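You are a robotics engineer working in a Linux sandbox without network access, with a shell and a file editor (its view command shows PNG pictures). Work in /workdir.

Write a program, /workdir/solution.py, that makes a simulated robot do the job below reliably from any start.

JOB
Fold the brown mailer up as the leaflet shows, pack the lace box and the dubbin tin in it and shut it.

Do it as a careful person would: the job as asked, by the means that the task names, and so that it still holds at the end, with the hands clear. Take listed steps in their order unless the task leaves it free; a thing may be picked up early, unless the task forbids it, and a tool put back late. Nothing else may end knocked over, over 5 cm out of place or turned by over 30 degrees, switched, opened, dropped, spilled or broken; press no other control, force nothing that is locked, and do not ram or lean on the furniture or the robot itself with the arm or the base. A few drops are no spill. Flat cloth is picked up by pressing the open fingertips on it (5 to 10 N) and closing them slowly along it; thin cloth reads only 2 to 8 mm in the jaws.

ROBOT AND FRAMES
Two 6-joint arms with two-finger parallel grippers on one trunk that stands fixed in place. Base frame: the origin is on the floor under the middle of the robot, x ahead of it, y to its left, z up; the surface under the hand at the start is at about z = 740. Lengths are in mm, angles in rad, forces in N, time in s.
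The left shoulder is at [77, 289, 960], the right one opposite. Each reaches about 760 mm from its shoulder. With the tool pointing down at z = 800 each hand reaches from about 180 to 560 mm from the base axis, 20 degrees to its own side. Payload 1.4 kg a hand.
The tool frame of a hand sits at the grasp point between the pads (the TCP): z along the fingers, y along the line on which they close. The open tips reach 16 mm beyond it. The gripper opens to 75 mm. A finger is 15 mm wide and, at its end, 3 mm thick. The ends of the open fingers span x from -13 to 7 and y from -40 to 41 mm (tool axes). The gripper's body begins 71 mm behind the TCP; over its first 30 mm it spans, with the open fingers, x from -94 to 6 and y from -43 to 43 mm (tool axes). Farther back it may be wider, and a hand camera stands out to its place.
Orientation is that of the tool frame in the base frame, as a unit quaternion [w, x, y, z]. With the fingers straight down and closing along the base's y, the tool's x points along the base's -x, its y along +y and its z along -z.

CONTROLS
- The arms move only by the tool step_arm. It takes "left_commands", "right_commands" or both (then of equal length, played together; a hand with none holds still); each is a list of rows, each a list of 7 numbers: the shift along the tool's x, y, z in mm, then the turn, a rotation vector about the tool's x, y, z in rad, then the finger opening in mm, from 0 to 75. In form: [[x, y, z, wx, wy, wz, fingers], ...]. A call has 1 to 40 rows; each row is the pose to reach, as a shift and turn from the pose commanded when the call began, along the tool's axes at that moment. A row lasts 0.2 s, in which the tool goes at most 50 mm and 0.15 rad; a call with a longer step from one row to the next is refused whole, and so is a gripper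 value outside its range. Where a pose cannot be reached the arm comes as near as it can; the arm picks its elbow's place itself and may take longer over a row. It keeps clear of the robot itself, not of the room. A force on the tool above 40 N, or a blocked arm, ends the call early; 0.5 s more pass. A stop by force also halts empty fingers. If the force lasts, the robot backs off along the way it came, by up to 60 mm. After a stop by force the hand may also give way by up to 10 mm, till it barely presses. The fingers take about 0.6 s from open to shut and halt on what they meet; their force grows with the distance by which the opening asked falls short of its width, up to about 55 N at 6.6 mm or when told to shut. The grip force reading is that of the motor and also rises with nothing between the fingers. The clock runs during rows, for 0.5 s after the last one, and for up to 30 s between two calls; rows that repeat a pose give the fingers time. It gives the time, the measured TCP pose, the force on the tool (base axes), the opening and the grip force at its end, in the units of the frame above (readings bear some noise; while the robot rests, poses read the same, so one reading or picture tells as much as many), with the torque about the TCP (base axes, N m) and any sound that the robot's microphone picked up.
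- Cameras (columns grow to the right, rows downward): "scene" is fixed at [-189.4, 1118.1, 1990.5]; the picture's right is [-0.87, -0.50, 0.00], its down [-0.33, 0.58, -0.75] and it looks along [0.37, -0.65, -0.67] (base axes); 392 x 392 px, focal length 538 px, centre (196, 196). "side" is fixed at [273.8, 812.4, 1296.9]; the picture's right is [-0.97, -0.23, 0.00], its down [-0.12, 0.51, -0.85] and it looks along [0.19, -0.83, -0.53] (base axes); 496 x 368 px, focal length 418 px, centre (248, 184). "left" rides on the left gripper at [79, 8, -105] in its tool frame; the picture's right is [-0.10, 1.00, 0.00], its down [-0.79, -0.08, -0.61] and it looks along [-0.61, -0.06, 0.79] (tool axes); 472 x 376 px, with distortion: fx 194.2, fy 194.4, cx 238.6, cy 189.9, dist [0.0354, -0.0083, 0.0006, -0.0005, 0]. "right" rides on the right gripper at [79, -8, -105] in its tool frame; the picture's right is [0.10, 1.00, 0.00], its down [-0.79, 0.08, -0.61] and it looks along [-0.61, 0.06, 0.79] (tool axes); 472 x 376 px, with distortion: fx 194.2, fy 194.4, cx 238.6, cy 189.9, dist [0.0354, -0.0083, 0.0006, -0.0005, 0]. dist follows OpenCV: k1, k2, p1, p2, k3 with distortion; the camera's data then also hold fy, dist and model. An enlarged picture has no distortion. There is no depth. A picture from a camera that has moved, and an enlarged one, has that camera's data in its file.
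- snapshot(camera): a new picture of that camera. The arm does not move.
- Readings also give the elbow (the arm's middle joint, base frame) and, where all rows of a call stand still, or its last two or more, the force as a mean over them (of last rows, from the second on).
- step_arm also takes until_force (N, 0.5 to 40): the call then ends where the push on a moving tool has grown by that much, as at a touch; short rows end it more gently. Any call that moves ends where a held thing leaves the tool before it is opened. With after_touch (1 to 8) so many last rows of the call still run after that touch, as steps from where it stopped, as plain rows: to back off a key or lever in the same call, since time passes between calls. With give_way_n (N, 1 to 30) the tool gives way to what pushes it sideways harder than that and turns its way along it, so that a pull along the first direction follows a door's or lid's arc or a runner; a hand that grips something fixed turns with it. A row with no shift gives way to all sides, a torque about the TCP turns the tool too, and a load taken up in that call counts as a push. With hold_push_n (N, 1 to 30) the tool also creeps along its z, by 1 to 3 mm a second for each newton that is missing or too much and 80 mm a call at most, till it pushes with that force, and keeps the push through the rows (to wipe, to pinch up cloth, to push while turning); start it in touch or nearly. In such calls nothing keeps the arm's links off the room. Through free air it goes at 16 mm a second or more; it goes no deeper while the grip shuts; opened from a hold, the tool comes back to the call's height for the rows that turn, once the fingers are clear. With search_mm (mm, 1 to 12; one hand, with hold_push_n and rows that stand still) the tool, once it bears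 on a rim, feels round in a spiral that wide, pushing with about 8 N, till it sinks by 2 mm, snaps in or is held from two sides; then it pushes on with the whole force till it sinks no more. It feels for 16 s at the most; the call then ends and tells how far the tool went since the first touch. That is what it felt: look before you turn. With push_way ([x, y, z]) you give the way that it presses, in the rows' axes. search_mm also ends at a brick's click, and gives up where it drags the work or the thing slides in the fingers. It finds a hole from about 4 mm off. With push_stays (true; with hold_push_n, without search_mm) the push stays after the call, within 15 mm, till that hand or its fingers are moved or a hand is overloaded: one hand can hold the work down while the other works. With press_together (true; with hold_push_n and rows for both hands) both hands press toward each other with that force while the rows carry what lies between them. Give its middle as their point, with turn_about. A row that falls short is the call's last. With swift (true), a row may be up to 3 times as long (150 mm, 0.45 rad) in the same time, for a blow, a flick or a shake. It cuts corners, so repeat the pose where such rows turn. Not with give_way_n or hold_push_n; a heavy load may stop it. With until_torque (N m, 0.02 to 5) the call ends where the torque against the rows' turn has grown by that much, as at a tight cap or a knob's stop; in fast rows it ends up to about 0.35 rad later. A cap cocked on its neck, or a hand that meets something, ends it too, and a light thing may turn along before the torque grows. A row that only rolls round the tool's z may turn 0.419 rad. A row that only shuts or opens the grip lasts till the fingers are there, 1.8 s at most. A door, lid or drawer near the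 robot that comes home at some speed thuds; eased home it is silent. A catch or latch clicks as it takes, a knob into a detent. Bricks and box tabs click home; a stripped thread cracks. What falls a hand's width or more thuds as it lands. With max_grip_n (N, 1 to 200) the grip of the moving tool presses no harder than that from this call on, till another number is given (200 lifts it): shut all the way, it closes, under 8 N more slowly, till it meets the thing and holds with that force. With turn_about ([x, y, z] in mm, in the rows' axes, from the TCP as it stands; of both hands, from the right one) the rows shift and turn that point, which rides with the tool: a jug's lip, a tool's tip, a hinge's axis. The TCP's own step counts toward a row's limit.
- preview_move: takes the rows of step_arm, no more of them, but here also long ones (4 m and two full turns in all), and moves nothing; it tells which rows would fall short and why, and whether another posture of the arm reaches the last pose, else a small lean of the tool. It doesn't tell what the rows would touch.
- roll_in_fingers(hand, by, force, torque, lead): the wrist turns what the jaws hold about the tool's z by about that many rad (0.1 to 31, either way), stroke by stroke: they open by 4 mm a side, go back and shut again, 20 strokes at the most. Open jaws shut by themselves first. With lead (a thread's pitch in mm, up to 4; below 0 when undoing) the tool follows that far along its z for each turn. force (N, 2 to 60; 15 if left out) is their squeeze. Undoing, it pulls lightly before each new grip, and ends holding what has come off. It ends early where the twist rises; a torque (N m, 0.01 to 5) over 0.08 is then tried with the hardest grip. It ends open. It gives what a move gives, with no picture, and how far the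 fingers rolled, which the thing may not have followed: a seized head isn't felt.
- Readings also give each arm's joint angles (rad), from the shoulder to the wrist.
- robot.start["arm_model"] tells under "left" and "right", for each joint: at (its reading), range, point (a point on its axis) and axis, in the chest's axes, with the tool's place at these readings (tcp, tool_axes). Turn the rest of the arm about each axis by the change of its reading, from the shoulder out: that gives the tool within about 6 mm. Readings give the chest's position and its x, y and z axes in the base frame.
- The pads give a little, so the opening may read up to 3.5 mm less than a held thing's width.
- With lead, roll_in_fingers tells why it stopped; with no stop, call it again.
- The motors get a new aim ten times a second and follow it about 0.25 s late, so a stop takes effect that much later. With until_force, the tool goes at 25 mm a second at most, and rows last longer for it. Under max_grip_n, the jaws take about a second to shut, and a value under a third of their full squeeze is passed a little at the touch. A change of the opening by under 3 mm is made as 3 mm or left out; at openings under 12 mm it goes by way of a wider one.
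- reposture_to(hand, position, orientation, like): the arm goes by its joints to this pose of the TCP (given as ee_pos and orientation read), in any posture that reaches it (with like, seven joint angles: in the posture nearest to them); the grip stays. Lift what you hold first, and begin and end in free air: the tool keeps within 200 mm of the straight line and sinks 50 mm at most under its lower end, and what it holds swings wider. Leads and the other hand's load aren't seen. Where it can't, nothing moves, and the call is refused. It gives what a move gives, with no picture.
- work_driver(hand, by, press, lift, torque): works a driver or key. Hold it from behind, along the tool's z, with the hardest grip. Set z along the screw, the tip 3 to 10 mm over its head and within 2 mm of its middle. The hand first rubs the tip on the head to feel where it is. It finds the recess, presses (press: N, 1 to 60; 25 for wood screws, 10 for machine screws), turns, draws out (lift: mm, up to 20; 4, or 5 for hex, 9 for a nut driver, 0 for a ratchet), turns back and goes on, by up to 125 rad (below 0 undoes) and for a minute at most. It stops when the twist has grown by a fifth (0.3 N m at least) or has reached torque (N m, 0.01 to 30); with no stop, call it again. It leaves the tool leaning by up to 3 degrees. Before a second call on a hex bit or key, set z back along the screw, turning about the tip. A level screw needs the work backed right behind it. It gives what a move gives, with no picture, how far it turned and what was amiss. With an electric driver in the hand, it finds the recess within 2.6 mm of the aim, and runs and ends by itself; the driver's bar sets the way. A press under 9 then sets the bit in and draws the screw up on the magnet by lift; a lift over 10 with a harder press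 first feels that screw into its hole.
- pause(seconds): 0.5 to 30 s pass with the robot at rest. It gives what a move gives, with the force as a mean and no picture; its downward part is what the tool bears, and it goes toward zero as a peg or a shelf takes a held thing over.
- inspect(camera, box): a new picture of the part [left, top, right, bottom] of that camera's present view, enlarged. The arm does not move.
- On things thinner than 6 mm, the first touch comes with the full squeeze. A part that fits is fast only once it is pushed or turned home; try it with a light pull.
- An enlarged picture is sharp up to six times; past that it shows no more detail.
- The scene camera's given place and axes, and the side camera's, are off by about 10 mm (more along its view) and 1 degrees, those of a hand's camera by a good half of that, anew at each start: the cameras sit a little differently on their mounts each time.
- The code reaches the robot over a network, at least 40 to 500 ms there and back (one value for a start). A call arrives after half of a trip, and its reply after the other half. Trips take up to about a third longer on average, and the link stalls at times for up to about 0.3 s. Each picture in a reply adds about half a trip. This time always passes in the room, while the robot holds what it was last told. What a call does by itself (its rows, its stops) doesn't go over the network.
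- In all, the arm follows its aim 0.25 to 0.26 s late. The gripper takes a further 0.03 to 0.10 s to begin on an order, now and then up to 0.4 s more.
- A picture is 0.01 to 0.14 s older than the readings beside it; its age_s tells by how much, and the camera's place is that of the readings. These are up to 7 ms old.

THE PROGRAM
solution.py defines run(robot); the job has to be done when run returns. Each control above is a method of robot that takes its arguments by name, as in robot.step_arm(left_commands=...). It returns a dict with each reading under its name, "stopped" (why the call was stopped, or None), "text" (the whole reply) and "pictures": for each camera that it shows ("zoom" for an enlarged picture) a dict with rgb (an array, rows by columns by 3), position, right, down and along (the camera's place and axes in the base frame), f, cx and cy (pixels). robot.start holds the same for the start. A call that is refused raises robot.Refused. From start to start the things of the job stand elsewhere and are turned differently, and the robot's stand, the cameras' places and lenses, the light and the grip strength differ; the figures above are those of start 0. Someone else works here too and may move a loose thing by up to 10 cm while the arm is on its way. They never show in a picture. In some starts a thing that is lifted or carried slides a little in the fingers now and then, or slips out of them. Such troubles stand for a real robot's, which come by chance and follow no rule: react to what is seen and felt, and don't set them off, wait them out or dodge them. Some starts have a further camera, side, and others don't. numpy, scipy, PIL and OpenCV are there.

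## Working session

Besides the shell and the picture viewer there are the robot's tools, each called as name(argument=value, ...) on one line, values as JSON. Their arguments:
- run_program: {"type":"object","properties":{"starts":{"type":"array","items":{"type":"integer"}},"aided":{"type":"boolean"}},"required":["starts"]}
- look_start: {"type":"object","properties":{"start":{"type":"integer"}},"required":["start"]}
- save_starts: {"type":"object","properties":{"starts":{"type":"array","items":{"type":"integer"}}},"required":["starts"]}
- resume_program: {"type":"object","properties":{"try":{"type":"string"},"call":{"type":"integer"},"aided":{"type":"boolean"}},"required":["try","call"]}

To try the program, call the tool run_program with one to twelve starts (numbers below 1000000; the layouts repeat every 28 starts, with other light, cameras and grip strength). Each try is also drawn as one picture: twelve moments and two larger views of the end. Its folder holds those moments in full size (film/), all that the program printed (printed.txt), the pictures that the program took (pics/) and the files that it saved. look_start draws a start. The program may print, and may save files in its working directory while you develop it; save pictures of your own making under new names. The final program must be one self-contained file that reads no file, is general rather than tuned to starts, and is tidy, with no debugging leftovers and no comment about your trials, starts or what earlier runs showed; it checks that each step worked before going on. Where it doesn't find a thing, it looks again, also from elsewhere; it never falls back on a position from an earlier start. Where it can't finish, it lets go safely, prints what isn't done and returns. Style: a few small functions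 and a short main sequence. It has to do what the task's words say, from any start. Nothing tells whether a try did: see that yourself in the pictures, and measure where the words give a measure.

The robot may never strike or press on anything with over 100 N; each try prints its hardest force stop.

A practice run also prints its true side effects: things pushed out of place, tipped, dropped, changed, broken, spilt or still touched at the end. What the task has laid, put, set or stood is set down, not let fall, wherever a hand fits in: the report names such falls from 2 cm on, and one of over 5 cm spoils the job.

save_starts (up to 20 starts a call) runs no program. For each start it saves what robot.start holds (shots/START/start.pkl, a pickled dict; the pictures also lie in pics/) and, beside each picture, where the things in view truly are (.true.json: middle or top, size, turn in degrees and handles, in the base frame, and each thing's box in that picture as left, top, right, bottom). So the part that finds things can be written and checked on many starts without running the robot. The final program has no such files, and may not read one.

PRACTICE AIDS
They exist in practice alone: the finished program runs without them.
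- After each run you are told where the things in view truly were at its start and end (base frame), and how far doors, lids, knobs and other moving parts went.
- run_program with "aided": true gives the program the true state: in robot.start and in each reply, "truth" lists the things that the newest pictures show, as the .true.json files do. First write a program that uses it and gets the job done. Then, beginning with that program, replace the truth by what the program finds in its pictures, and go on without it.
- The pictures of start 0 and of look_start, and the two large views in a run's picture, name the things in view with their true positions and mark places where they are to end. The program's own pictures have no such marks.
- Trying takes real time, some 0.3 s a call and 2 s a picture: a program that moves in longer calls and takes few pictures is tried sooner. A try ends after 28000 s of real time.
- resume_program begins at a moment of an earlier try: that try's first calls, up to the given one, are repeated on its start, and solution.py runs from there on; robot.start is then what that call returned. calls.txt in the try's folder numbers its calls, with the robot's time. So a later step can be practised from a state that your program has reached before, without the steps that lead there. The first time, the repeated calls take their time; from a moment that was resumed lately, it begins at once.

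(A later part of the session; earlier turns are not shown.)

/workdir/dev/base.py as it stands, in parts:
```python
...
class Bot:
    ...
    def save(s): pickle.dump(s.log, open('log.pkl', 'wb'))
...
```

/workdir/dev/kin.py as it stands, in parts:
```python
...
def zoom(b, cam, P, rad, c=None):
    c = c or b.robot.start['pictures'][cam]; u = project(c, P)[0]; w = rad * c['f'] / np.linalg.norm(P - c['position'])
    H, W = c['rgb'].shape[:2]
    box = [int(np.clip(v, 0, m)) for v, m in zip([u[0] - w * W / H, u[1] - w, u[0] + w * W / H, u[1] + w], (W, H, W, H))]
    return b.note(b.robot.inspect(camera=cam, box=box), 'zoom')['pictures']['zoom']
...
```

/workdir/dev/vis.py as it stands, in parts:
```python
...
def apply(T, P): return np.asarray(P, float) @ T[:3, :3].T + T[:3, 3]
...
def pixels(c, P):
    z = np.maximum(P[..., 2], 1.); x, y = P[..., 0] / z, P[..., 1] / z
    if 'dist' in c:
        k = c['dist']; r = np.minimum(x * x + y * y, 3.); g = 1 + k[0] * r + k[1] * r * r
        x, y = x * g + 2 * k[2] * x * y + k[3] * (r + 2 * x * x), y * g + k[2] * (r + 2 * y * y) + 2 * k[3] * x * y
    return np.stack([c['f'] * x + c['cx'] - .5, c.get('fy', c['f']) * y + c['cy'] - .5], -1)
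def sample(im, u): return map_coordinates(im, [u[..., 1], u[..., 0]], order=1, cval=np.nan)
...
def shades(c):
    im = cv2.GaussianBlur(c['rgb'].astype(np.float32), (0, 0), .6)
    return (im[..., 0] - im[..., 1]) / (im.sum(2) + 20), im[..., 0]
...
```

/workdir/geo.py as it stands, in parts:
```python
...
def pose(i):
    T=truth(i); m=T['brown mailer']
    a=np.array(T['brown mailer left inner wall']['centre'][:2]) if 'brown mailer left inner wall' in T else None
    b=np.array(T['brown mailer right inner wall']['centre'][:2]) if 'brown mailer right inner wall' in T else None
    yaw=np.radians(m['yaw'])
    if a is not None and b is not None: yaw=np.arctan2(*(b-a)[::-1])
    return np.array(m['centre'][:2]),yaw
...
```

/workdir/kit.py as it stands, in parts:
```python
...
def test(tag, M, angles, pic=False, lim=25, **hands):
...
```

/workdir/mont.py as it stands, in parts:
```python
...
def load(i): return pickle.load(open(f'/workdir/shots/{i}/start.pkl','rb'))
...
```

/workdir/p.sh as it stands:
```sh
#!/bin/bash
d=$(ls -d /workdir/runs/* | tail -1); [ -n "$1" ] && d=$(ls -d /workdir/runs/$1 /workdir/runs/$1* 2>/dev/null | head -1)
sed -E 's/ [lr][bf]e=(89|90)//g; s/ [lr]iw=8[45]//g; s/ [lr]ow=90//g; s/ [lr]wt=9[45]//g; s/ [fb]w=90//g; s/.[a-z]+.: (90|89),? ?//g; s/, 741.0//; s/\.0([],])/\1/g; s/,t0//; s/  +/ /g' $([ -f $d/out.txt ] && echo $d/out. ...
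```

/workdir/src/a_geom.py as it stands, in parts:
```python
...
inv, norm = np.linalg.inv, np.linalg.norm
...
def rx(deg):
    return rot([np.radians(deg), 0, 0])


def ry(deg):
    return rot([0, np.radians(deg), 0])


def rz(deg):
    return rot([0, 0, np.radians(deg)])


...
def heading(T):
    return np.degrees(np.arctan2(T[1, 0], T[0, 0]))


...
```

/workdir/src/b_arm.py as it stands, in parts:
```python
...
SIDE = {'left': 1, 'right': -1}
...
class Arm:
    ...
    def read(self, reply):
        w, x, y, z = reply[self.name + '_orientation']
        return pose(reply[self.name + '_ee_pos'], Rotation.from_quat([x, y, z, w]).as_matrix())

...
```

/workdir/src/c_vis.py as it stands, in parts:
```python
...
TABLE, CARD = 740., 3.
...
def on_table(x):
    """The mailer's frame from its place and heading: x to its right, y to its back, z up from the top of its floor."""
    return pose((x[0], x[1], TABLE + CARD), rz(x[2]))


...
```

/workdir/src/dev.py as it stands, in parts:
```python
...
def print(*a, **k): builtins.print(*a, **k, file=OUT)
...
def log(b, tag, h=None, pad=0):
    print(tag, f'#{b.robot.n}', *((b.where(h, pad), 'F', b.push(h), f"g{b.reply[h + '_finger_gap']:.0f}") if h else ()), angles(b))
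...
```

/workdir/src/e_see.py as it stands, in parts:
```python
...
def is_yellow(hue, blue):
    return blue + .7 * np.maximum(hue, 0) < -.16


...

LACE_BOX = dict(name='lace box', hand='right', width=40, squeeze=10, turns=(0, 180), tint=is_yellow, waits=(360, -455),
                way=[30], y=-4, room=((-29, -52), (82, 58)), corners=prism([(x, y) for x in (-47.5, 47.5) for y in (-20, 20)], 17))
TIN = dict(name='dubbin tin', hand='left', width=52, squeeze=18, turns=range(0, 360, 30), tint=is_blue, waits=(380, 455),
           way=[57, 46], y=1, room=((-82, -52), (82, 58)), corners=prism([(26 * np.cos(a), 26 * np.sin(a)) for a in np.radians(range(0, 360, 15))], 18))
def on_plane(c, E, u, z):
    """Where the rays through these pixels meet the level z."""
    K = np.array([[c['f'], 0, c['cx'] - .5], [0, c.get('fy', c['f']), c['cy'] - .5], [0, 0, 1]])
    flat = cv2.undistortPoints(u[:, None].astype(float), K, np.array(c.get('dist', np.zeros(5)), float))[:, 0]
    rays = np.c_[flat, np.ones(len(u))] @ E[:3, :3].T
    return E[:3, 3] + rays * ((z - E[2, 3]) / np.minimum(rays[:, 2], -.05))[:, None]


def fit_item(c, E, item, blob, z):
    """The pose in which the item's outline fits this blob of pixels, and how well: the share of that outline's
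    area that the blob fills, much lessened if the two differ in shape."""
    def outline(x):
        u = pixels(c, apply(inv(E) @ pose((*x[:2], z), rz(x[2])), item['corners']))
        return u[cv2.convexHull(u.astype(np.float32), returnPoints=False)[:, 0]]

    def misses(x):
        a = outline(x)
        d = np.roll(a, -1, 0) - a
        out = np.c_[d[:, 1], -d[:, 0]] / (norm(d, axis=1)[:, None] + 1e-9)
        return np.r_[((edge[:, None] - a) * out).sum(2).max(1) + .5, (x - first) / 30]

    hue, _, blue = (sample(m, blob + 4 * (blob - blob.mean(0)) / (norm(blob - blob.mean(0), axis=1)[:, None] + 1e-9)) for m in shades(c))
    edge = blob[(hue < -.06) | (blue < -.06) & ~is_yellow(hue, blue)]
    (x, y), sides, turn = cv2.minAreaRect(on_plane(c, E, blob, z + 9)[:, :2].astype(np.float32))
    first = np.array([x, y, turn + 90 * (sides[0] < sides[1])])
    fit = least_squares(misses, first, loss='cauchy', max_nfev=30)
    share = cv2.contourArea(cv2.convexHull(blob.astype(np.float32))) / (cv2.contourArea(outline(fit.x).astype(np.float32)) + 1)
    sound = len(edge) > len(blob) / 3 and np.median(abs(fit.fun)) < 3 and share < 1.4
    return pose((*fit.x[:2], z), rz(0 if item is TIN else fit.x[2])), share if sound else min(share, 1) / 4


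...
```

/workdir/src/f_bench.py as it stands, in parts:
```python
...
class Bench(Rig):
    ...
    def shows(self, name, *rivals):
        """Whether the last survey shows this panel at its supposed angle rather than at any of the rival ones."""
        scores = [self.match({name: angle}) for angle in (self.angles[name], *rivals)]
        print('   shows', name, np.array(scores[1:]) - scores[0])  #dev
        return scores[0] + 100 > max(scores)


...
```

```bash
cd /workdir; ./p.sh 093 | grep -v "^lead" | cut -c1-190; python3 - <<'E'
import pickle, glob, numpy as np
from PIL import Image
d=pickle.load(open('/workdir/runs/093_start201/log.pkl','rb'))
ims=[Image.fromarray(e['pic']['rgb']) for e in d['log'] if 'pic' in e and e['n']>548][:5]
ims=[Image.open(sorted(glob.glob('/workdir/runs/093_start201/pics/*zoom.png'))[0]).convert('RGB').resize((472,376))]+ims
W=Image.new('RGB',(472*3,376*2))
for k,i in enumerate(ims): W.paste(i,(k%3*472,k//3*376))
W.save('/workdir/v/w.png')
E
```

```text
case 087_start201 540 [0]
lose {'lace box': [125, 85], 'dubbin tin': [120, 85]}
pick [ 359.5 -457. ] (array([ 358.7, -457.6]), 179) lac[378, -452, 748],-1 inM[446.7 -23.8 5. ] dub[401, 456, 749],179,t0 inM[-460.8 15. 6. ] #544 M[394, -5],-89,t0 bw=89 l=-27 llw=90 rlw=94
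lost lac[378, -134, 782],91,t51 inM[128.7 -18.2 39. ] dub[401, 456, 749],179 inM[-460.8 15. 6. ] #552 M[394, -5],-89,t0 bw=89 llw=90 rlw=94
 seen #556 [376.7 -7.6] -89.1 {} | true M[394, -5],-89 bw=89 l=-27 llw=90 rlw=94 tf=58
inside (array([133.9, 7.3, 0. ]), 98) lac[378, -134, 782],91,t51 inM[128.7 -18.2 39. ] dub[401, 456, 749],179 inM[-460.8 15. 6. ] #556 M[394, -5],-89,t0 bw=89 l=-27 llw=90 rlw=94 tf=58
 survey [375.7 -7.8] -89.3 [] 0.02 #560 M[394, -5],-89 llw=90 rlw=94
pick [ 371. -125.2] None lac[378, -134, 782],91,t51 inM[128.7 -18.2 39. ] dub[401, 456, 749],179 inM[-460.8 15. 6. ] #566 M[394, -5],-89,t0 bw=89 llw=90 rlw=94
pick [ 370. -124.3] None lac[378, -134, 782],91,t51 inM[128.7 -18.2 39. ] dub[401, 456, 749],179 inM[-460.8 15. 6. ] #572 M[394, -5],-89,t0 bw=89 llw=90 rlw=94
pick [ 370. -124.9] None lac[378, -134, 782],91,t51 inM[128.7 -18.2 39. ] dub[401, 456, 749],179 inM[-460.8 15. 6. ] #578 M[394, -5],-89,t0 bw=89 llw=90 rlw=94
pick [ 370.2 -125.3] None lac[378, -134, 782],91,t51 inM[128.7 -18.2 39. ] dub[401, 456, 749],179 inM[-460.8 15. 6. ] #584 M[394, -5],-89,t0 bw=89 llw=90 rlw=94
pick [ 370.6 -124.9] None lac[378, -134, 782],91,t51 inM[128.7 -18.2 39. ] dub[401, 456, 749],179 inM[-460.8 15. 6. ] #590 M[394, -5],-89,t0 bw=89 llw=90 rlw=94
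pick [ 370.7 -124.1] None lac[378, -134, 782],91,t51 inM[128.7 -18.2 39. ] dub[401, 456, 749],179 inM[-460.8 15. 6. ] #596 M[394, -5],-89,t0 bw=89 llw=90 rlw=94
pick [ 372. -125.3] None lac[378, -134, 782],91,t51 inM[128.7 -18.2 39. ] dub[401, 456, 749],179 inM[-460.8 15. 6. ] #602 M[394, -5],-89,t0 bw=89 llw=90 rlw=94
pick [ 370.9 -125.3] None lac[378, -134, 782],91,t51 inM[128.7 -18.2 39. ] dub[401, 456, 749],179 inM[-460.8 15. 6. ] #608 M[394, -5],-89,t0 bw=89 llw=90 rlw=94
FAILED the lace box could not be picked up
end #613 M[394, -5],-89 bw=89 l=-27 llw=90 rlw=94 tf=58
END lac[378, -134, 782],91,t51 inM[128.7 -18.2 39. ] dub[401, 456, 749],179 inM[-460.8 15. 6. ]
```

View /workdir/v/w.png

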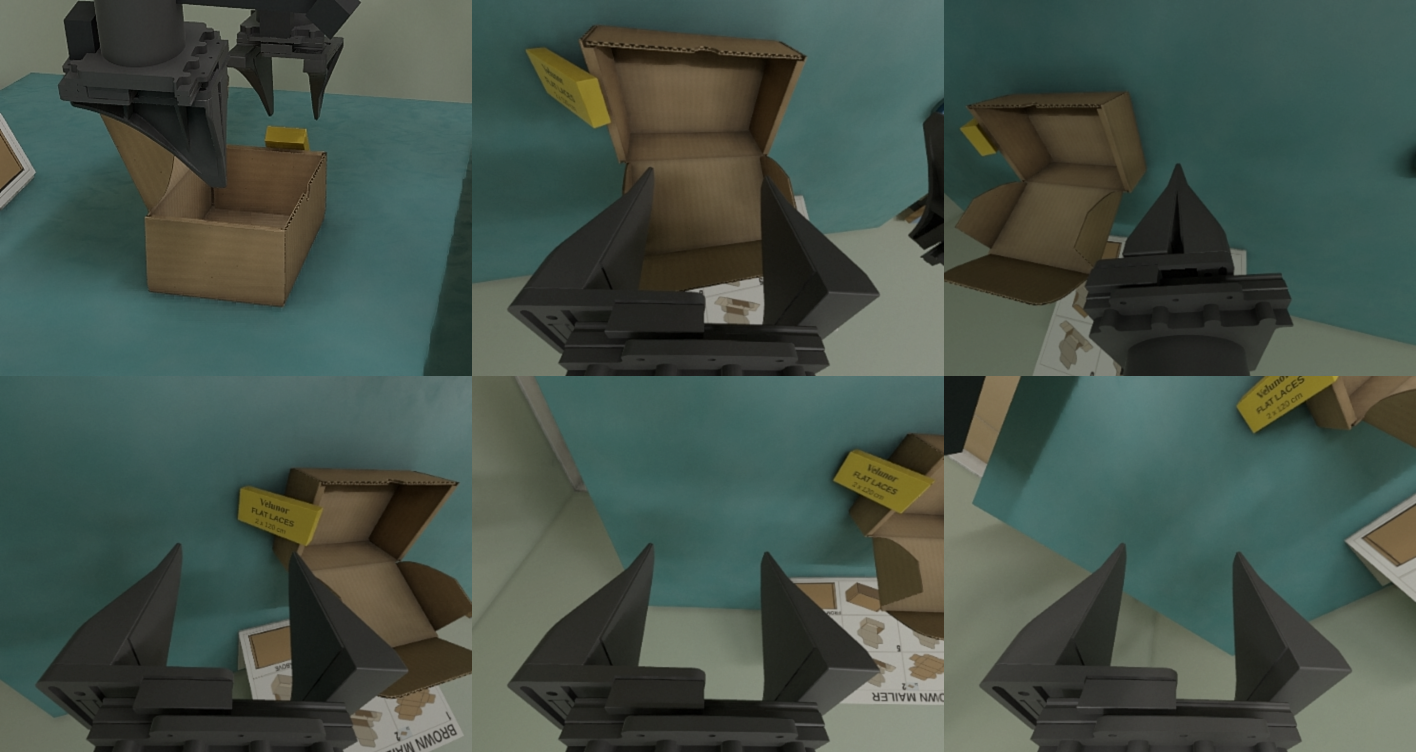

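resume_program(try="087_start201", call=540, aided=true)

```text
start 201: the program ran to its end; ended at 1113 s after 83 calls; force stops 0; side effects: dubbin tin was dropped, not set down; dubbin tin was let fall 8 cm into its place; picture: runs/094_start201/film.png
truly, at the start (base frame, mm): brown mailer middle [285.0, 86.0, 741.0], turned -88.0 degrees; lace box middle [510.0, -161.0, 748.0], turned -46.0 degrees; brown mailer inside top [289.0, 86.0, 743.0], turned -88.0 degrees; dubbin tin middle [515.0, 395.0, 749.0], turned 150.0 degrees; brown mailer left back ear middle [371.0, 209.0, 741.0], turned to 0.0 degrees (shut 90.0, open 0.0); brown mailer left inner wall middle [279.0, 285.0, 741.0], turned to 0.0 degrees (shut 90.0, open 0.0); brown mailer left wall top middle [280.0, 250.0, 741.0], turned to 0.0 degrees (shut 90.0, open 0.0); brown mailer left outer wall middle [281.0, 216.0, 741.0], turned to -0.0 degrees (shut 90.0, open 0.0); brown mailer left lid wing middle [462.0, 201.0, 741.0], turned to 0.0 degrees (shut 90.0, open 0.0); brown mailer left front ear middle [192.0, 204.0, 741.0], turned to -0.0 degrees (shut 90.0, open 0.0); brown mailer back wall middle [375.0, 88.0, 741.0], turned to -0.0 degrees (shut 90.0, open 0.0); brown mailer lid middle [464.0, 90.0, 741.0], turned to -0.0 degrees (shut 90.0, open 0.0); brown mailer front wall middle [194.0, 83.0, 741.0], turned to 0.0 degrees (shut 90.0, open 0.0); brown mailer tuck flap middle [549.0, 93.0, 741.0], turned to -0.0 degrees (shut 90.0, open 0.0); brown mailer right inner wall middle [290.0, -113.0, 741.0], turned to 0.0 degrees (shut 90.0, open 0.0); brown mailer right back ear middle [377.0, -33.0, 741.0], turned to 0.0 degrees (shut 90.0, open 0.0)
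truly, at the end (base frame, mm): brown mailer middle [389.0, 2.0, 741.0], turned -90.0 degrees; lace box middle [387.0, -28.0, 751.0], turned 89.0 degrees; brown mailer inside top [393.0, 2.0, 743.0], turned -90.0 degrees; dubbin tin middle [366.0, 46.0, 752.0], turned -56.0 degrees; brown mailer right wall top middle [388.0, -93.0, 804.0], turned to 94.6 degrees (shut 90.0, open 0.0); brown mailer right lid wing middle [460.0, -84.0, 866.0], turned to 93.4 degrees (shut 90.0, open 0.0); brown mailer right outer wall middle [388.0, -96.0, 773.0], turned to 89.6 degrees (shut 90.0, open 0.0); brown mailer right inner wall middle [388.0, -89.0, 773.0], turned to 84.8 degrees (shut 90.0, open 0.0); brown mailer right back ear middle [421.0, -93.0, 772.0], turned to 89.5 degrees (shut 90.0, open 0.0); brown mailer front wall middle [329.0, 3.0, 773.0], turned to 89.6 degrees (shut 90.0, open 0.0); brown mailer lid middle [479.0, 2.0, 853.0], turned to -32.0 degrees (shut 90.0, open 0.0); brown mailer tuck flap middle [499.0, 2.0, 927.0], turned to 57.2 degrees (shut 90.0, open 0.0); brown mailer back wall middle [448.0, 2.0, 773.0], turned to 89.3 degrees (shut 90.0, open 0.0); brown mailer left lid wing middle [462.0, 97.0, 865.0], turned to 70.4 degrees (shut 90.0, open 0.0); brown mailer left wall top middle [389.0, 97.0, 804.0], turned to 94.5 degrees (shut 90.0, open 0.0); brown mailer left inner wall middle [389.0, 94.0, 773.0], turned to 84.8 degrees (shut 90.0, open 0.0)
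truly, parts that move: brown mailer left back ear turns from 90 (shut) to 0 (open) degrees: 0 at the start, 0 to 89.5 on the way, 89.5 at the end; brown mailer left inner wall turns from 90 (shut) to 0 (open) degrees: 0 at the start, 0 to 84.8 on the way, 84.8 at the end; brown mailer left wall top turns from 90 (shut) to 0 (open) degrees: 0 at the start, 0 to 94.6 on the way, 94.5 at the end; brown mailer left outer wall turns from 90 (shut) to 0 (open) degrees: -0 at the start, -0 to 89.6 on the way, 89.6 at the end; brown mailer left lid wing turns from 90 (shut) to 0 (open) degrees: 0 at the start, 0 to 89.5 on the way, 70.4 at the end; brown mailer left front ear turns from 90 (shut) to 0 (open) degrees: -0 at the start, -0 to -0 on the way, -0 at the end; brown mailer back wall turns from 90 (shut) to 0 (open) degrees: -0 at the start, -0 to 89.3 on the way, 89.3 at the end; brown mailer lid turns from 90 (shut) to 0 (open) degrees: -0 at the start, -33.3 to -0 on the way, -32 at the end
FAILED the dubbin tin is not to be seen
end #623 M[389.0, 2.0, 741.0],-90.0,t0 bw=89 fw=90 l=-32 liw=85 llw=70 lwt=94 rbe=90 riw=85 rlw=93 row=90 rwt=95 tf=57
END lac[387.0, -28.0, 751.0],89.0,t0 inM[30. -2.  8.] dub[366.0, 46.0, 752.0],-56.0,t180 inM[-44. -23.   9.]
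```

resume_program(try="087_start201", call=540, aided=true)

```text
start 201: the program ran to its end; ended at 1059 s after 58 calls; force stops 0; side effects: lace box was dropped, not set down; lace box was let fall 5 cm into its place; picture: runs/095_start201/film.png
truly, at the start (base frame, mm): brown mailer middle [285.0, 86.0, 741.0], turned -88.0 degrees; lace box middle [510.0, -161.0, 748.0], turned -46.0 degrees; brown mailer inside top [289.0, 86.0, 743.0], turned -88.0 degrees; dubbin tin middle [515.0, 395.0, 749.0], turned 150.0 degrees; brown mailer left back ear middle [371.0, 209.0, 741.0], turned to 0.0 degrees (shut 90.0, open 0.0); brown mailer left inner wall middle [279.0, 285.0, 741.0], turned to 0.0 degrees (shut 90.0, open 0.0); brown mailer left wall top middle [280.0, 250.0, 741.0], turned to 0.0 degrees (shut 90.0, open 0.0); brown mailer left outer wall middle [281.0, 216.0, 741.0], turned to -0.0 degrees (shut 90.0, open 0.0); brown mailer left lid wing middle [462.0, 201.0, 741.0], turned to 0.0 degrees (shut 90.0, open 0.0); brown mailer left front ear middle [192.0, 204.0, 741.0], turned to -0.0 degrees (shut 90.0, open 0.0); brown mailer back wall middle [375.0, 88.0, 741.0], turned to -0.0 degrees (shut 90.0, open 0.0); brown mailer lid middle [464.0, 90.0, 741.0], turned to -0.0 degrees (shut 90.0, open 0.0); brown mailer front wall middle [194.0, 83.0, 741.0], turned to 0.0 degrees (shut 90.0, open 0.0); brown mailer tuck flap middle [549.0, 93.0, 741.0], turned to -0.0 degrees (shut 90.0, open 0.0); brown mailer right inner wall middle [290.0, -113.0, 741.0], turned to 0.0 degrees (shut 90.0, open 0.0); brown mailer right back ear middle [377.0, -33.0, 741.0], turned to 0.0 degrees (shut 90.0, open 0.0)
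truly, at the end (base frame, mm): brown mailer middle [386.0, -5.0, 741.0], turned -88.0 degrees; lace box middle [368.0, -36.0, 751.0], turned 92.0 degrees; brown mailer inside top [390.0, -5.0, 743.0], turned -88.0 degrees; dubbin tin middle [393.0, 41.0, 752.0], turned 63.0 degrees; brown mailer right wall top middle [389.0, -100.0, 804.0], turned to 94.4 degrees (shut 90.0, open 0.0); brown mailer left wall top middle [383.0, 90.0, 804.0], turned to 94.6 degrees (shut 90.0, open 0.0); brown mailer right lid wing middle [457.0, -88.0, 867.0], turned to 93.8 degrees (shut 90.0, open 0.0); brown mailer left lid wing middle [451.0, 84.0, 867.0], turned to 89.4 degrees (shut 90.0, open 0.0); brown mailer right outer wall middle [390.0, -104.0, 773.0], turned to 89.6 degrees (shut 90.0, open 0.0); brown mailer left outer wall middle [383.0, 93.0, 773.0], turned to 89.6 degrees (shut 90.0, open 0.0); brown mailer right inner wall middle [389.0, -97.0, 773.0], turned to 84.9 degrees (shut 90.0, open 0.0); brown mailer left inner wall middle [383.0, 86.0, 773.0], turned to 84.7 degrees (shut 90.0, open 0.0); brown mailer right back ear middle [423.0, -99.0, 772.0], turned to 89.5 degrees (shut 90.0, open 0.0); brown mailer left back ear middle [416.0, 91.0, 772.0], turned to 89.5 degrees (shut 90.0, open 0.0); brown mailer front wall middle [327.0, -7.0, 773.0], turned to 89.2 degrees (shut 90.0, open 0.0); brown mailer lid middle [474.0, -2.0, 854.0], turned to -29.0 degrees (shut 90.0, open 0.0)
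truly, parts that move: brown mailer left back ear turns from 90 (shut) to 0 (open) degrees: 0 at the start, 0 to 89.5 on the way, 89.5 at the end; brown mailer left inner wall turns from 90 (shut) to 0 (open) degrees: 0 at the start, 0 to 84.7 on the way, 84.7 at the end; brown mailer left wall top turns from 90 (shut) to 0 (open) degrees: 0 at the start, 0 to 94.6 on the way, 94.6 at the end; brown mailer left outer wall turns from 90 (shut) to 0 (open) degrees: -0 at the start, -0 to 89.6 on the way, 89.6 at the end; brown mailer left lid wing turns from 90 (shut) to 0 (open) degrees: 0 at the start, 0 to 89.5 on the way, 89.4 at the end; brown mailer left front ear turns from 90 (shut) to 0 (open) degrees: -0 at the start, -0 to -0 on the way, -0 at the end; brown mailer back wall turns from 90 (shut) to 0 (open) degrees: -0 at the start, -0 to 89.4 on the way, 89.4 at the end; brown mailer lid turns from 90 (shut) to 0 (open) degrees: -0 at the start, -29.3 to -0 on the way, -29 at the end
  survey [367.7  -6.1] -87.5 [] 0.06 #597 M[386.0, -5.0, 741.0],-88.0,t0 fw=89 l=-29 lbe=90 liw=85 llw=89 low=90 lwt=95 rbe=90 riw=85 rlw=94 row=90 rw
end #598 M[386.0, -5.0, 741.0],-88.0,t0 fw=89 l=-29 lbe=90 liw=85 llw=89 low=90 lwt=95 rbe=90 riw=85 rlw=94 row=90 rwt=94
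END lac[368.0, -36.0, 751.0],92.0,t0 inM[ 30.4 -19.1   8. ] dub[393.0, 41.0, 752.0],63.0,t0 inM[-45.7   8.6   9. ]
```

```bash
cd /workdir; for r in 094 095; do ./p.sh $r | grep -vE "^(lead| seen| survey)" | cut -c1-170 | head -24; done
```

```text
case 087_start201 540 [0]
lose {'lace box': [75, 85], 'dubbin tin': [85, 85]}
pick [ 359.3 -456.7] (array([ 359.3, -457.5]), 179) lac[378, -452, 748],-1 inM[446.7 -23.8 5. ] dub[401, 456, 749],179,t0 inM[-460.8 15. 6. ] #544 M[394, -5],-89,t0 bw=89
lost lac[373, -75, 787],91,t56 inM[ 69.6 -22.2 44. ] dub[401, 456, 749],179 inM[-460.8 15. 6. ] #551 M[394, -5],-89,t0 bw=89 l=-27 llw=90 rlw=94 tf=58
inside (array([81.4, -1.5, 0. ]), -149) lac[373, -75, 787],91,t56 inM[ 69.6 -22.2 44. ] dub[401, 456, 749],179 inM[-460.8 15. 6. ] #555 M[394, -5],-89,t0 bw=89 l=-27 llw=
inside (array([ 40.4, -11.6, 0. ]), -179) lac[387, -28, 752],87 inM[ 39.7 -12.9 9. ] dub[401, 456, 749],179,t0 inM[-444.3 -24.3 6. ] #565 M[402, 11, 742],-93,t0 l=-33 llw
pinched #572 [ 31.1 -61.3 39.1] F [-0.9 0.1 -1.9] g3 M[398, 11, 742],-94 bw=89 l=-33 rlw=93
inside (array([30.5, 0.4, 0. ]), 180) lac[387, -28, 751],89 inM[30. -2. 8.] dub[401, 456, 749],179,t0 inM[-454. 12. 6.] #590 M[389, 2],-90,t0 bw=89 l=-32 llw=70 rlw=93 tf
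pick [383.6 456.9] (array([379.5, 455.7]), 0) lac[387, -28, 751],89 inM[30. -2. 8.] dub[401, 456, 749],179,t0 inM[-454. 12. 6.] #598 M[389, 2],-90,t0 bw=89 l=-32 llw=70 t
lost lac[387, -28, 751],89 inM[30. -2. 8.] dub[366, 46, 752],-56,t180 inM[-44. -23. 9.] #607 M[389, 2],-90,t0 bw=89 l=-32 llw=70 rlw=93
inside None lac[387, -28, 751],89 inM[30. -2. 8.] dub[366, 46, 752],-56,t180 inM[-44. -23. 9.] #611 M[389, 2],-90,t0 bw=89 l=-32 llw=70 rlw=93 tf=57
FAILED the dubbin tin is not to be seen
end #623 M[389, 2],-90 bw=89 l=-32 llw=70 rlw=93 tf=57
END lac[387, -28, 751],89 inM[30. -2. 8.] dub[366, 46, 752],-56,t180 inM[-44. -23. 9.]
case 087_start201 540 [0]
lose {'lace box': [30, 70], 'dubbin tin': [57, 70]}
pick [ 359.5 -456.9] (array([ 359. , -457.2]), 179) lac[378, -452, 748],-1 inM[446.7 -23.8 5. ] dub[401, 456, 749],179,t0 inM[-460.8 15. 6. ] #544 M[394, -5],-89,t0 bw=89
lost lac[376, -35, 751],91 inM[ 29.7 -18.5 8. ] dub[401, 456, 749],179,t0 inM[-460.8 15. 6. ] #551 M[394, -5],-89,t0 bw=89 l=-27 llw=90 rlw=94 tf=58
inside (array([ 29.6, -17.5, 0. ]), 180) lac[376, -35, 751],91 inM[ 29.7 -18.5 8. ] dub[401, 456, 749],179,t0 inM[-460.8 15. 6. ] #555 M[394, -5],-89,t0 bw=89 l=-27 llw=9
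pick [383.2 456.7] (array([379.3, 455.9]), 0) lac[376, -35, 751],91 inM[ 29.7 -18.5 8. ] dub[401, 456, 749],179,t0 inM[-460.8 15. 6. ] #563 M[394, -5],-89,t0 bw=89 l=-27 
lost lac[376, -35, 751],91 inM[ 29.7 -18.5 8. ] dub[375, 53, 752],60,t0 inM[-58.3 -18. 9. ] #572 M[394, -5],-89,t0 bw=89 l=-27 llw=90 rlw=94
inside (array([-58.4, -13.5, 0. ]), 89) lac[376, -35, 751],91 inM[ 29.7 -18.5 8. ] dub[375, 53, 752],60,t0 inM[-58.3 -18. 9. ] #576 M[394, -5],-89,t0 bw=89 l=-27 llw=90 r
inside (array([-45.3, 12.5, 0. ]), 88) lac[368, -36, 751],92 inM[ 30.4 -19.1 8. ] dub[393, 41, 752],63,t0 inM[-45.7 8.6 9. ] #593 M[386, -5],-88,t0 bw=89 fw=89 l=-29 llw=
end #598 M[386, -5],-88 fw=89 l=-29 llw=89 rlw=94
END lac[368, -36, 751],92 inM[ 30.4 -19.1 8. ] dub[393, 41, 752],63,t0 inM[-45.7 8.6 9. ]
```

```bash
cd /workdir; python3 - <<'E'
import pickle, glob, numpy as np
from PIL import Image
d=pickle.load(open('/workdir/runs/094_start201/log.pkl','rb'))
ims=[Image.fromarray(e['pic']['rgb']) for e in d['log'] if 'pic' in e and e['n'] in (555,598,611)]
W=Image.new('RGB',(472*3,376))
for k,i in enumerate(ims): W.paste(i,(k%3*472,k//3*376))
W.save('/workdir/v/w.png')
E
```

```text
(no output)
```

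View /workdir/v/w.png

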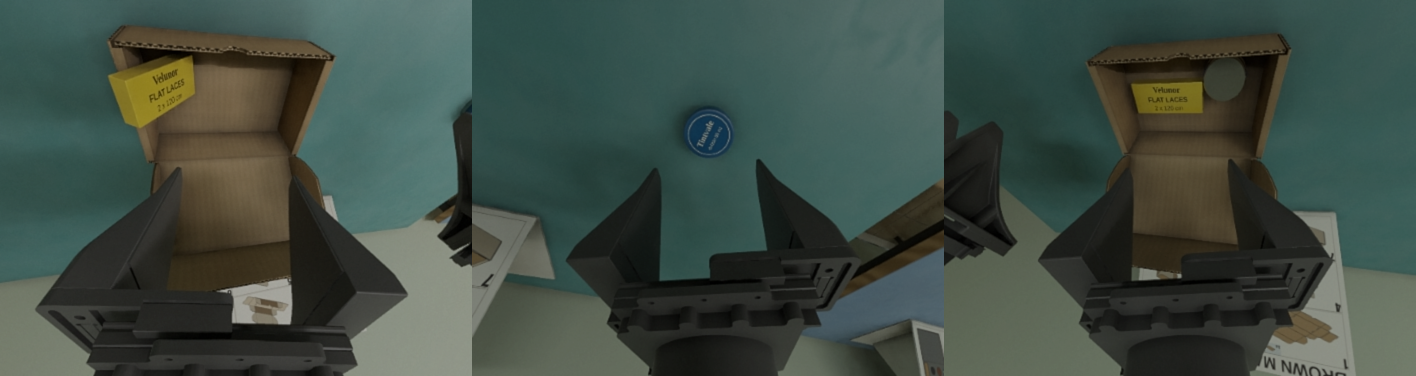

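```bash
cd /workdir; cat clear.py | head -50; ./p.sh 094 | sed -n 9,30p | cut -c1-150; cat > /tmp/k.py <<'E'
exec(open('/workdir/kit.py').read())
ang={'front':90,'back':90,'lid':-28,'tuck':57,**{f'{h} {p}':90 for h in SIDE for p in ('outer','top','inner','wing','front ear','back ear')}}
for tilt in ((0,0,90),(10,0,90),(0,8,90),(10,8,90)):
  for p in ((30,-19,85),(30,-14,70),(30,-4,32),(30,-4,4),(30,-4,80),(30,-4,148)):
    test(f'{tilt} {p}', on_table([376,0,-90]), ang, lim=18, right=(p,tilt,54))
E
python3 /tmp/k.py
```

```text
"""Offline clearance model (dev only). Exec'd after solution.py's definitions."""
from scipy.spatial import cKDTree
def _box(lo, hi, st=8):
    g = np.stack(np.meshgrid(*[np.linspace(a, b, max(2, int((b - a) / st) + 1)) for a, b in zip(lo, hi)]), -1).reshape(-1, 3)
    return g[((g == lo) | (g == hi)).any(1)]
def _cyl(a, b, r, st=10):
    a, b = np.array(a, float), np.array(b, float); d = (b - a) / norm(b - a); u = np.cross(d, [.3, .5, .81]); u /= norm(u); v = np.cross(d, u)
    th = np.linspace(0, 2 * np.pi, max(6, int(6.3 * r / st)), endpoint=False); ring = np.outer(np.cos(th), u) + np.outer(np.sin(th), v)
    return np.vstack([a + (b - a) * t + r * ring for t in np.linspace(0, 1, int(norm(b - a) / st) + 2)] + [e + r * .5 * ring for e in (a, b)])
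def _finger():
    P = []
    for z in np.r_[0:12:2, 12:86:4]:
        t = np.interp(z, [0, 27, 68, 85], [2.6, 7, 24, 5]); x0 = np.interp(z, [0, 3, 50, 75], [-4, -8, -49, -94])
        for x in np.linspace(x0, 6 if z else 4, max(3, int((6 - x0) / 5))): P += [(x, 0, -z), (x, t, -z)]
    return np.array(P)
FING = _finger()
BODY = np.vstack([_box((-94, -43, -105), (6, 43, -85)), _cyl((-44, 0, -105), (-44, 0, -213), 30), _box((-92, -20, -150), (-70, 20, -108))])
CAM = np.vstack([_cyl((-16, 0, -138), (80, 0, -135), 6), _cyl((76, 0, -118), (104, 0, -152), 17)])
def cloud(s, q, gap):
    L = links(s, q); T = L[-1] @ TIP
    f = FING + [0, gap / 2, 0]
    return dict(finger=apply(T, np.vstack([f, f * [1, -1, 1]])), body=apply(T, BODY), cam=apply(T, CAM + [0, 8 * s, 0]),
        wrist=np.vstack([apply(L[3], _cyl((-70, 0, 74), (35, 0, 74), 32)), apply(L[3], _cyl((0, -45, 0), (0, 45, 0), 33)), _cyl(L[2][:3, 3], L[3][:3, 3], 28, 16)]))
TIPMASK = np.tile(FING[:, 2] > -13, 2)
def panel_dist(name, angles, P):
    Q = apply(inv(folded(name, angles)), P); poly = np.array(PANELS[name][3], float)
    a, b = poly, np.roll(poly, -1, 0); d = b - a; w = Q[:, None, :2] - a
    t = np.clip((w * d).sum(2) / (d * d).sum(1), 0, 1); e = norm(w - t[..., None] * d, axis=2).min(1)
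    cr = d[:, 0] * w[..., 1] - d[:, 1] * w[..., 0]; inside = (cr >= -1e-6).all(1) | (cr <= 1e-6).all(1)
    return np.hypot(np.where(inside, 0, e), Q[:, 2] + 1.5) - 1.5
def clearances(qs, gaps, M, angles):
    C = {h: cloud(SIDE[h], qs[h], gaps[h]) for h in SIDE}; out = {}
    t = {k: cKDTree(v) for k, v in C['right'].items()}
    for a, P in C['left'].items():
        for b in t: out[f'L{a}-R{b}'] = t[b].query(P, distance_upper_bound=60)[0].min()
    for h in SIDE:
        c = dict(C[h]); c['finger'] = c['finger'][~TIPMASK]
        for a, P in c.items():
            out[f'{h[0]}{a}-table'] = P[:, 2].min() - 740 + (5 if a == 'finger' else 0)
            if a != 'finger': out[f'{h[0]}{a}-platform'] = np.hypot(np.maximum(P[:, 0] - 135, 0), np.maximum(P[:, 2] - 905, 0)).min()
            if M is None: continue
            Q = apply(inv(M), P); Q = Q[Q[:, 2] < 260]
            if len(Q):
                for n in PANELS:
                    if abs(folded(n, angles) - np.eye(4)).max() > 1e-3: out[f'{h[0]}{a}-{n}'] = panel_dist(n, angles, Q).min()
    return out
def draw(qs, gaps, M, angles, file='/workdir/v/d.png'):
    im = np.full((420, 1260, 3), 255, np.uint8); I = inv(M)
    views = [lambda P: np.c_[210 + .7 * P[:, 0], 230 - .7 * P[:, 1]], lambda P: np.c_[630 + .7 * P[:, 0], 360 - .7 * P[:, 2]], lambda P: np.c_[1050 + .7 * P[:, 1], 360 - .7 * P[:, 2]]]
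    for v in views:
 survey [375.6 -8. ] -89.3 [] 0.03 #559 M[394, -5],-89 l=-27 llw=90 rlw=94
 seen #565 [384.7 8.8] -93.2 {} | true M[402, 11, 742],-93 l=-33 llw=70 rlw=93 tf=57
inside (array([ 40.4, -11.6, 0. ]), -179) lac[387, -28, 752],87 inM[ 39.7 -12.9 9. ] dub[401, 456, 749],179,t0 inM[-444.3 -24.3 6. ] #565 M[402, 11, 7
 survey [383.3 11.9] -93.6 [] 0.04 #569 M[402, 11, 742],-93 l=-33 llw=70 rlw=93
pinched #572 [ 31.1 -61.3 39.1] F [-0.9 0.1 -1.9] g3 M[398, 11, 742],-94 bw=89 l=-33 rlw=93
 survey [374.1 1. ] -90.6 [('lid', -32)] 0.02 #578 M[392, 2],-90 l=-33 llw=70 rlw=93
lead lag[0. 0. 0.] #580 [ 39.4 -12.7 30.1] F [ 1.2 1.1 -0.4] g54 M[392, 2],-90 bw=89 l=-33 rlw=93
lead lag[ 0.1 -0.6 -1.3] #582 [ 40.2 -10.9 3.5] F [ 0.6 -0.4 -0.5] g54 M[389, 2],-90 bw=89 l=-32 rlw=93
lead lag[ 0.6 1.4 -0.1] #585 [29.5 -4.1 11.6] F [-1.1 1.3 -0.3] g39 M[389, 2],-90 bw=89 l=-32 rlw=93
 seen #590 [370.9 0.1] -90.3 {} | true M[389, 2],-90 bw=89 l=-32 llw=70 rlw=93 tf=57
inside (array([30.5, 0.4, 0. ]), 180) lac[387, -28, 751],89 inM[30. -2. 8.] dub[401, 456, 749],179,t0 inM[-454. 12. 6.] #590 M[389, 2],-90,t0 bw=89 l=
 survey [369.8 0.5] -90.3 [] 0.03 #594 M[389, 2],-90 l=-32 llw=70 rlw=93
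pick [383.6 456.9] (array([379.5, 455.7]), 0) lac[387, -28, 751],89 inM[30. -2. 8.] dub[401, 456, 749],179,t0 inM[-454. 12. 6.] #598 M[389, 2],-90,t0 
lead lag[-0.2 0.4 -1.3] #600 [454.4 6.7 25.9] F [ 0.5 -0. -0.2] g75 M[389, 2],-90 bw=89 l=-32 llw=70 tf=57
lead lag[-0.2 0.4 -1.3] #601 [454.5 7.5 0.7] F [ 0.4 0.2 -0.8] g75 M[389, 2],-90 bw=89 l=-32 llw=70 tf=57
lost lac[387, -28, 751],89 inM[30. -2. 8.] dub[366, 46, 752],-56,t180 inM[-44. -23. 9.] #607 M[389, 2],-90,t0 bw=89 l=-32 llw=70 rlw=93
 seen #611 [373.4 1.2] -90.2 {} | true M[389, 2],-90 bw=89 l=-32 llw=70 rlw=93 tf=57
inside None lac[387, -28, 751],89 inM[30. -2. 8.] dub[366, 46, 752],-56,t180 inM[-44. -23. 9.] #611 M[389, 2],-90,t0 bw=89 l=-32 llw=70 rlw=93 tf=57
FAILED the dubbin tin is not to be seen
end #623 M[389, 2],-90 bw=89 l=-32 llw=70 rlw=93 tf=57
END lac[387, -28, 751],89 inM[30. -2. 8.] dub[366, 46, 752],-56,t180 inM[-44. -23. 9.]
(0, 0, 90) (30, -19, 85) r0.51 
(0, 0, 90) (30, -14, 70) r0.55 
(0, 0, 90) (30, -4, 32) r0.64 rwrist-tuck=16 rfinger-front=17
(0, 0, 90) (30, -4, 4) r0.72 rfinger-front=6 rfinger-lid=14 rfinger-back=14 rwrist-left wing=17
(0, 0, 90) (30, -4, 80) r0.50 
(0, 0, 90) (30, -4, 148) r0.26 
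(10, 0, 90) (30, -19, 85) r0.70 
(10, 0, 90) (30, -14, 70) r0.74 
(10, 0, 90) (30, -4, 32) r0.84 rwrist-tuck=16 rfinger-front=17
(10, 0, 90) (30, -4, 4) r0.92 rfinger-front=6 rfinger-lid=13 rfinger-back=13 rwrist-tuck=17
(10, 0, 90) (30, -4, 80) r0.68 
(10, 0, 90) (30, -4, 148) r0.45 
(0, 8, 90) (30, -19, 85) r0.67 
(0, 8, 90) (30, -14, 70) r0.71 
(0, 8, 90) (30, -4, 32) r0.82 rfinger-front=10
(0, 8, 90) (30, -4, 4) r0.90 rfinger-front=-1
(0, 8, 90) (30, -4, 80) r0.67 
(0, 8, 90) (30, -4, 148) r0.43 
(10, 8, 90) (30, -19, 85) r0.86 
(10, 8, 90) (30, -14, 70) r0.90 
(10, 8, 90) (30, -4, 32) r1.01 rfinger-front=9
(10, 8, 90) (30, -4, 4) r1.10 rfinger-front=-1 rbody-front=17
(10, 8, 90) (30, -4, 80) r0.86 
(10, 8, 90) (30, -4, 148) r0.61 
```

```bash
cd /workdir; python3 - <<'E'
s=open('src/e_see.py').read()
a=s.index('def fit_item(')
s=s[:a]+'''def fit_lie(c, E, item, edge, z, first, roll=0):
    """Fits the item's outline to edge pixels, from a first guess (x, y, turn and, if it leans, slope).
    Gives how far the outline misses them, the item's pose and the outline."""
    def corners(x):
        P = (item['corners'] - item['corners'].mean(0)) @ (rz(x[2]) @ ry(sum(x[3:])) @ rx(roll)).T
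        return P + (*x[:2], z - P[:, 2].min())

    def outline(x):
        u = pixels(c, apply(inv(E), corners(x)))
        return u[cv2.convexHull(u.astype(np.float32), returnPoints=False)[:, 0]]

    def misses(x):
        a = outline(x)
        d = np.roll(a, -1, 0) - a
        out = np.c_[d[:, 1], -d[:, 0]] / (norm(d, axis=1)[:, None] + 1e-9)
        return np.r_[((edge[:, None] - a) * out).sum(2).max(1) + .5, (x - first) / 30]

    fit = least_squares(misses, first, loss='cauchy', max_nfev=30)
    up = abs(ry(sum(fit.x[3:]))[2, 0]) * item['corners'][:, 0].max()
    return abs(fit.fun).mean(), pose((*fit.x[:2], z + up), rz(0 if item is TIN else fit.x[2])), outline(fit.x)


def fit_item(c, E, item, blob, z):
    """The pose that fits this blob of pixels, and the share of the item that the blob shows. An item that has
    slipped may lie on its side or lean on the mailer; the pose of one that leans is level, at the height of its middle."""
    hue, _, blue = (sample(m, blob + 4 * (blob - blob.mean(0)) / (norm(blob - blob.mean(0), axis=1)[:, None] + 1e-9)) for m in shades(c))
    edge = blob[(hue < -.06) | (blue < -.06) & ~is_yellow(hue, blue)]
    (x, y), sides, turn = cv2.minAreaRect(on_plane(c, E, blob, z + 9)[:, :2].astype(np.float32))
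    fit, turn = partial(fit_lie, c, E, item, edge, z), turn + 90 * (sides[0] < sides[1])
    miss, X, outline = fit((x, y, turn))
    if miss > 1.3 and len(edge) > .7 * len(blob) and 40 < max(sides) < 170:
        tumbled = min([fit((x, y, turn), 90)] + [fit((x, y, a, 50)) for a in range(0, 360, 45)], key=lambda lie: lie[0])
        miss, X, outline = tumbled if tumbled[0] < min(miss / 2, 1) else (miss, X, outline)
    share = cv2.contourArea(cv2.convexHull(blob.astype(np.float32))) / (cv2.contourArea(outline.astype(np.float32)) + 1)
    DBG.append((round(miss, 1), round(share, 2), len(blob), round(len(edge) / len(blob), 2)))  #dev
    return X, share * (len(edge) > len(blob) / 3 and miss < 4.5 and share < 1.4)


DBG = []  #dev
def see_item(c, E, item, z=TABLE, least=.5):
    """The item's pose, if the picture shows enough of it; z is the level of its foot."""
    hue, _, blue = shades(c)
    for tint, enough in zip(item['tints'], (least, .7)):
        mask = cv2.morphologyEx(cv2.medianBlur(np.uint8(tint(hue, blue)), 3), cv2.MORPH_CLOSE, np.ones((5, 5)))
        blobs = sorted(cv2.findContours(mask, cv2.RETR_EXTERNAL, cv2.CHAIN_APPROX_NONE)[0], key=len)
        fits = [fit_item(c, E, item, blob[:, 0] * 1., z) for blob in blobs[-6:] if len(blob) > 30]
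        fits = [(X, share) for X, share in fits if share > enough and 100 < X[0, 3] < 800 and abs(X[1, 3]) < 740]
        if fits:
            return max(fits, key=lambda fit: fit[1])[0]
'''
s=s.replace("tint=is_yellow","tints=[is_yellow]").replace("tint=is_blue","tints=[is_blue, is_grey]")
s=s.replace('''LACE_BOX = dict(''','''def is_grey(hue, blue):
    """The tin's bare underside."""
    return cv2.morphologyEx(np.uint8(abs(hue + .015) < .04), cv2.MORPH_OPEN, np.ones((5, 5)))


LACE_BOX = dict(''')
open('src/e_see.py','w').write(s)
E
cat > t17.py <<'E'
exec(open('kit.py').read())
import sys
for r in sys.argv[1:]:
  for e in pickle.load(open(glob.glob(f'runs/{r}*')[0]+'/log.pkl','rb'))['log']:
    if 'pic' in e and 548<e['n']<(570 if r=='093' else 999):
        T={t['name']:t for t in e['r'].get('truth') or []}; c=dict(e['pic']); c['rgb']=c['rgb'].astype(np.float32)
        for item in (LACE_BOX,TIN):
            t=T.get(item['name'])
            if t and t['tilt']>10:
                DBG.clear(); X=see_item(c,e['eye'],item,TABLE+1,.3)
                print(r,e['n'],item['name'],t['tilt'],None if X is None else (apply(inv(e['M']),X[:3,3]),round(heading(inv(e['M'])@X))),[tuple(map(float,d)) for d in DBG][-3:])
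E
python3 t17.py 093 094
```

```text
093 556 lace box 51 (array([129.7, -17.7,  35.7]), 2) [(0.7, 0.96, 211.0, 0.99)]
093 559 lace box 51 (array([178.2,  -4.3,  22.9]), 5) [(0.5, 0.97, 85.0, 0.99)]
093 560 lace box 51 (array([133.2, -20. ,  38.2]), 6) [(0.7, 0.99, 212.0, 1.0)]
093 562 lace box 51 (array([134. , -20. ,  34.2]), 2) [(0.8, 1.01, 211.0, 1.0)]
093 564 lace box 51 (array([117.6,  -6.3,  -2. ]), 164) [(1.0, 0.75, 216.0, 0.65)]
093 566 lace box 51 None [(15.5, 1.64, 425.0, 1.0)]
093 568 lace box 51 (array([135.3, -19.8,  34.3]), 2) [(0.8, 1.01, 206.0, 1.0)]
094 555 lace box 56 (array([ 72. , -18. ,  37.3]), 178) [(0.8, 0.98, 237.0, 0.98)]
094 558 lace box 56 None [(9.0, 1.88, 208.0, 1.0)]
094 559 lace box 56 (array([40.7, 24.5, -2. ]), 61) [(3.6, 0.48, 108.0, 1.0)]
094 611 dubbin tin 180 (array([-44.3, -18.5,  12.8]), 90) [(0.8, 0.9, 122.0, 0.89), (167.4, 15555.17, 1647.0, 0.29)]
094 614 dubbin tin 180 None [(6.7, 3.37, 143.0, 0.33), (0.7, 0.11, 51.0, 0.45), (165.7, 18751.62, 1650.0, 0.37)]
094 616 dubbin tin 180 None [(2.3, 0.1, 66.0, 0.77), (2.8, 0.11, 96.0, 0.35), (145.9, 218.74, 2484.0, 0.27)]
094 618 dubbin tin 180 None [(5.8, 0.55, 145.0, 0.34), (21.7, 1.43, 325.0, 0.46), (210.4, 28324.24, 1874.0, 0.17)]
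094 620 dubbin tin 180 (array([-40.1, -19.3,  -2. ]), 90) [(1.2, 0.83, 86.0, 0.85), (85.7, 277.14, 1481.0, 0.3)]
094 622 dubbin tin 180 None [(0.5, 0.12, 50.0, 0.54), (0.9, 0.67, 73.0, 0.74), (124.7, 322.45, 1722.0, 0.35)]
```

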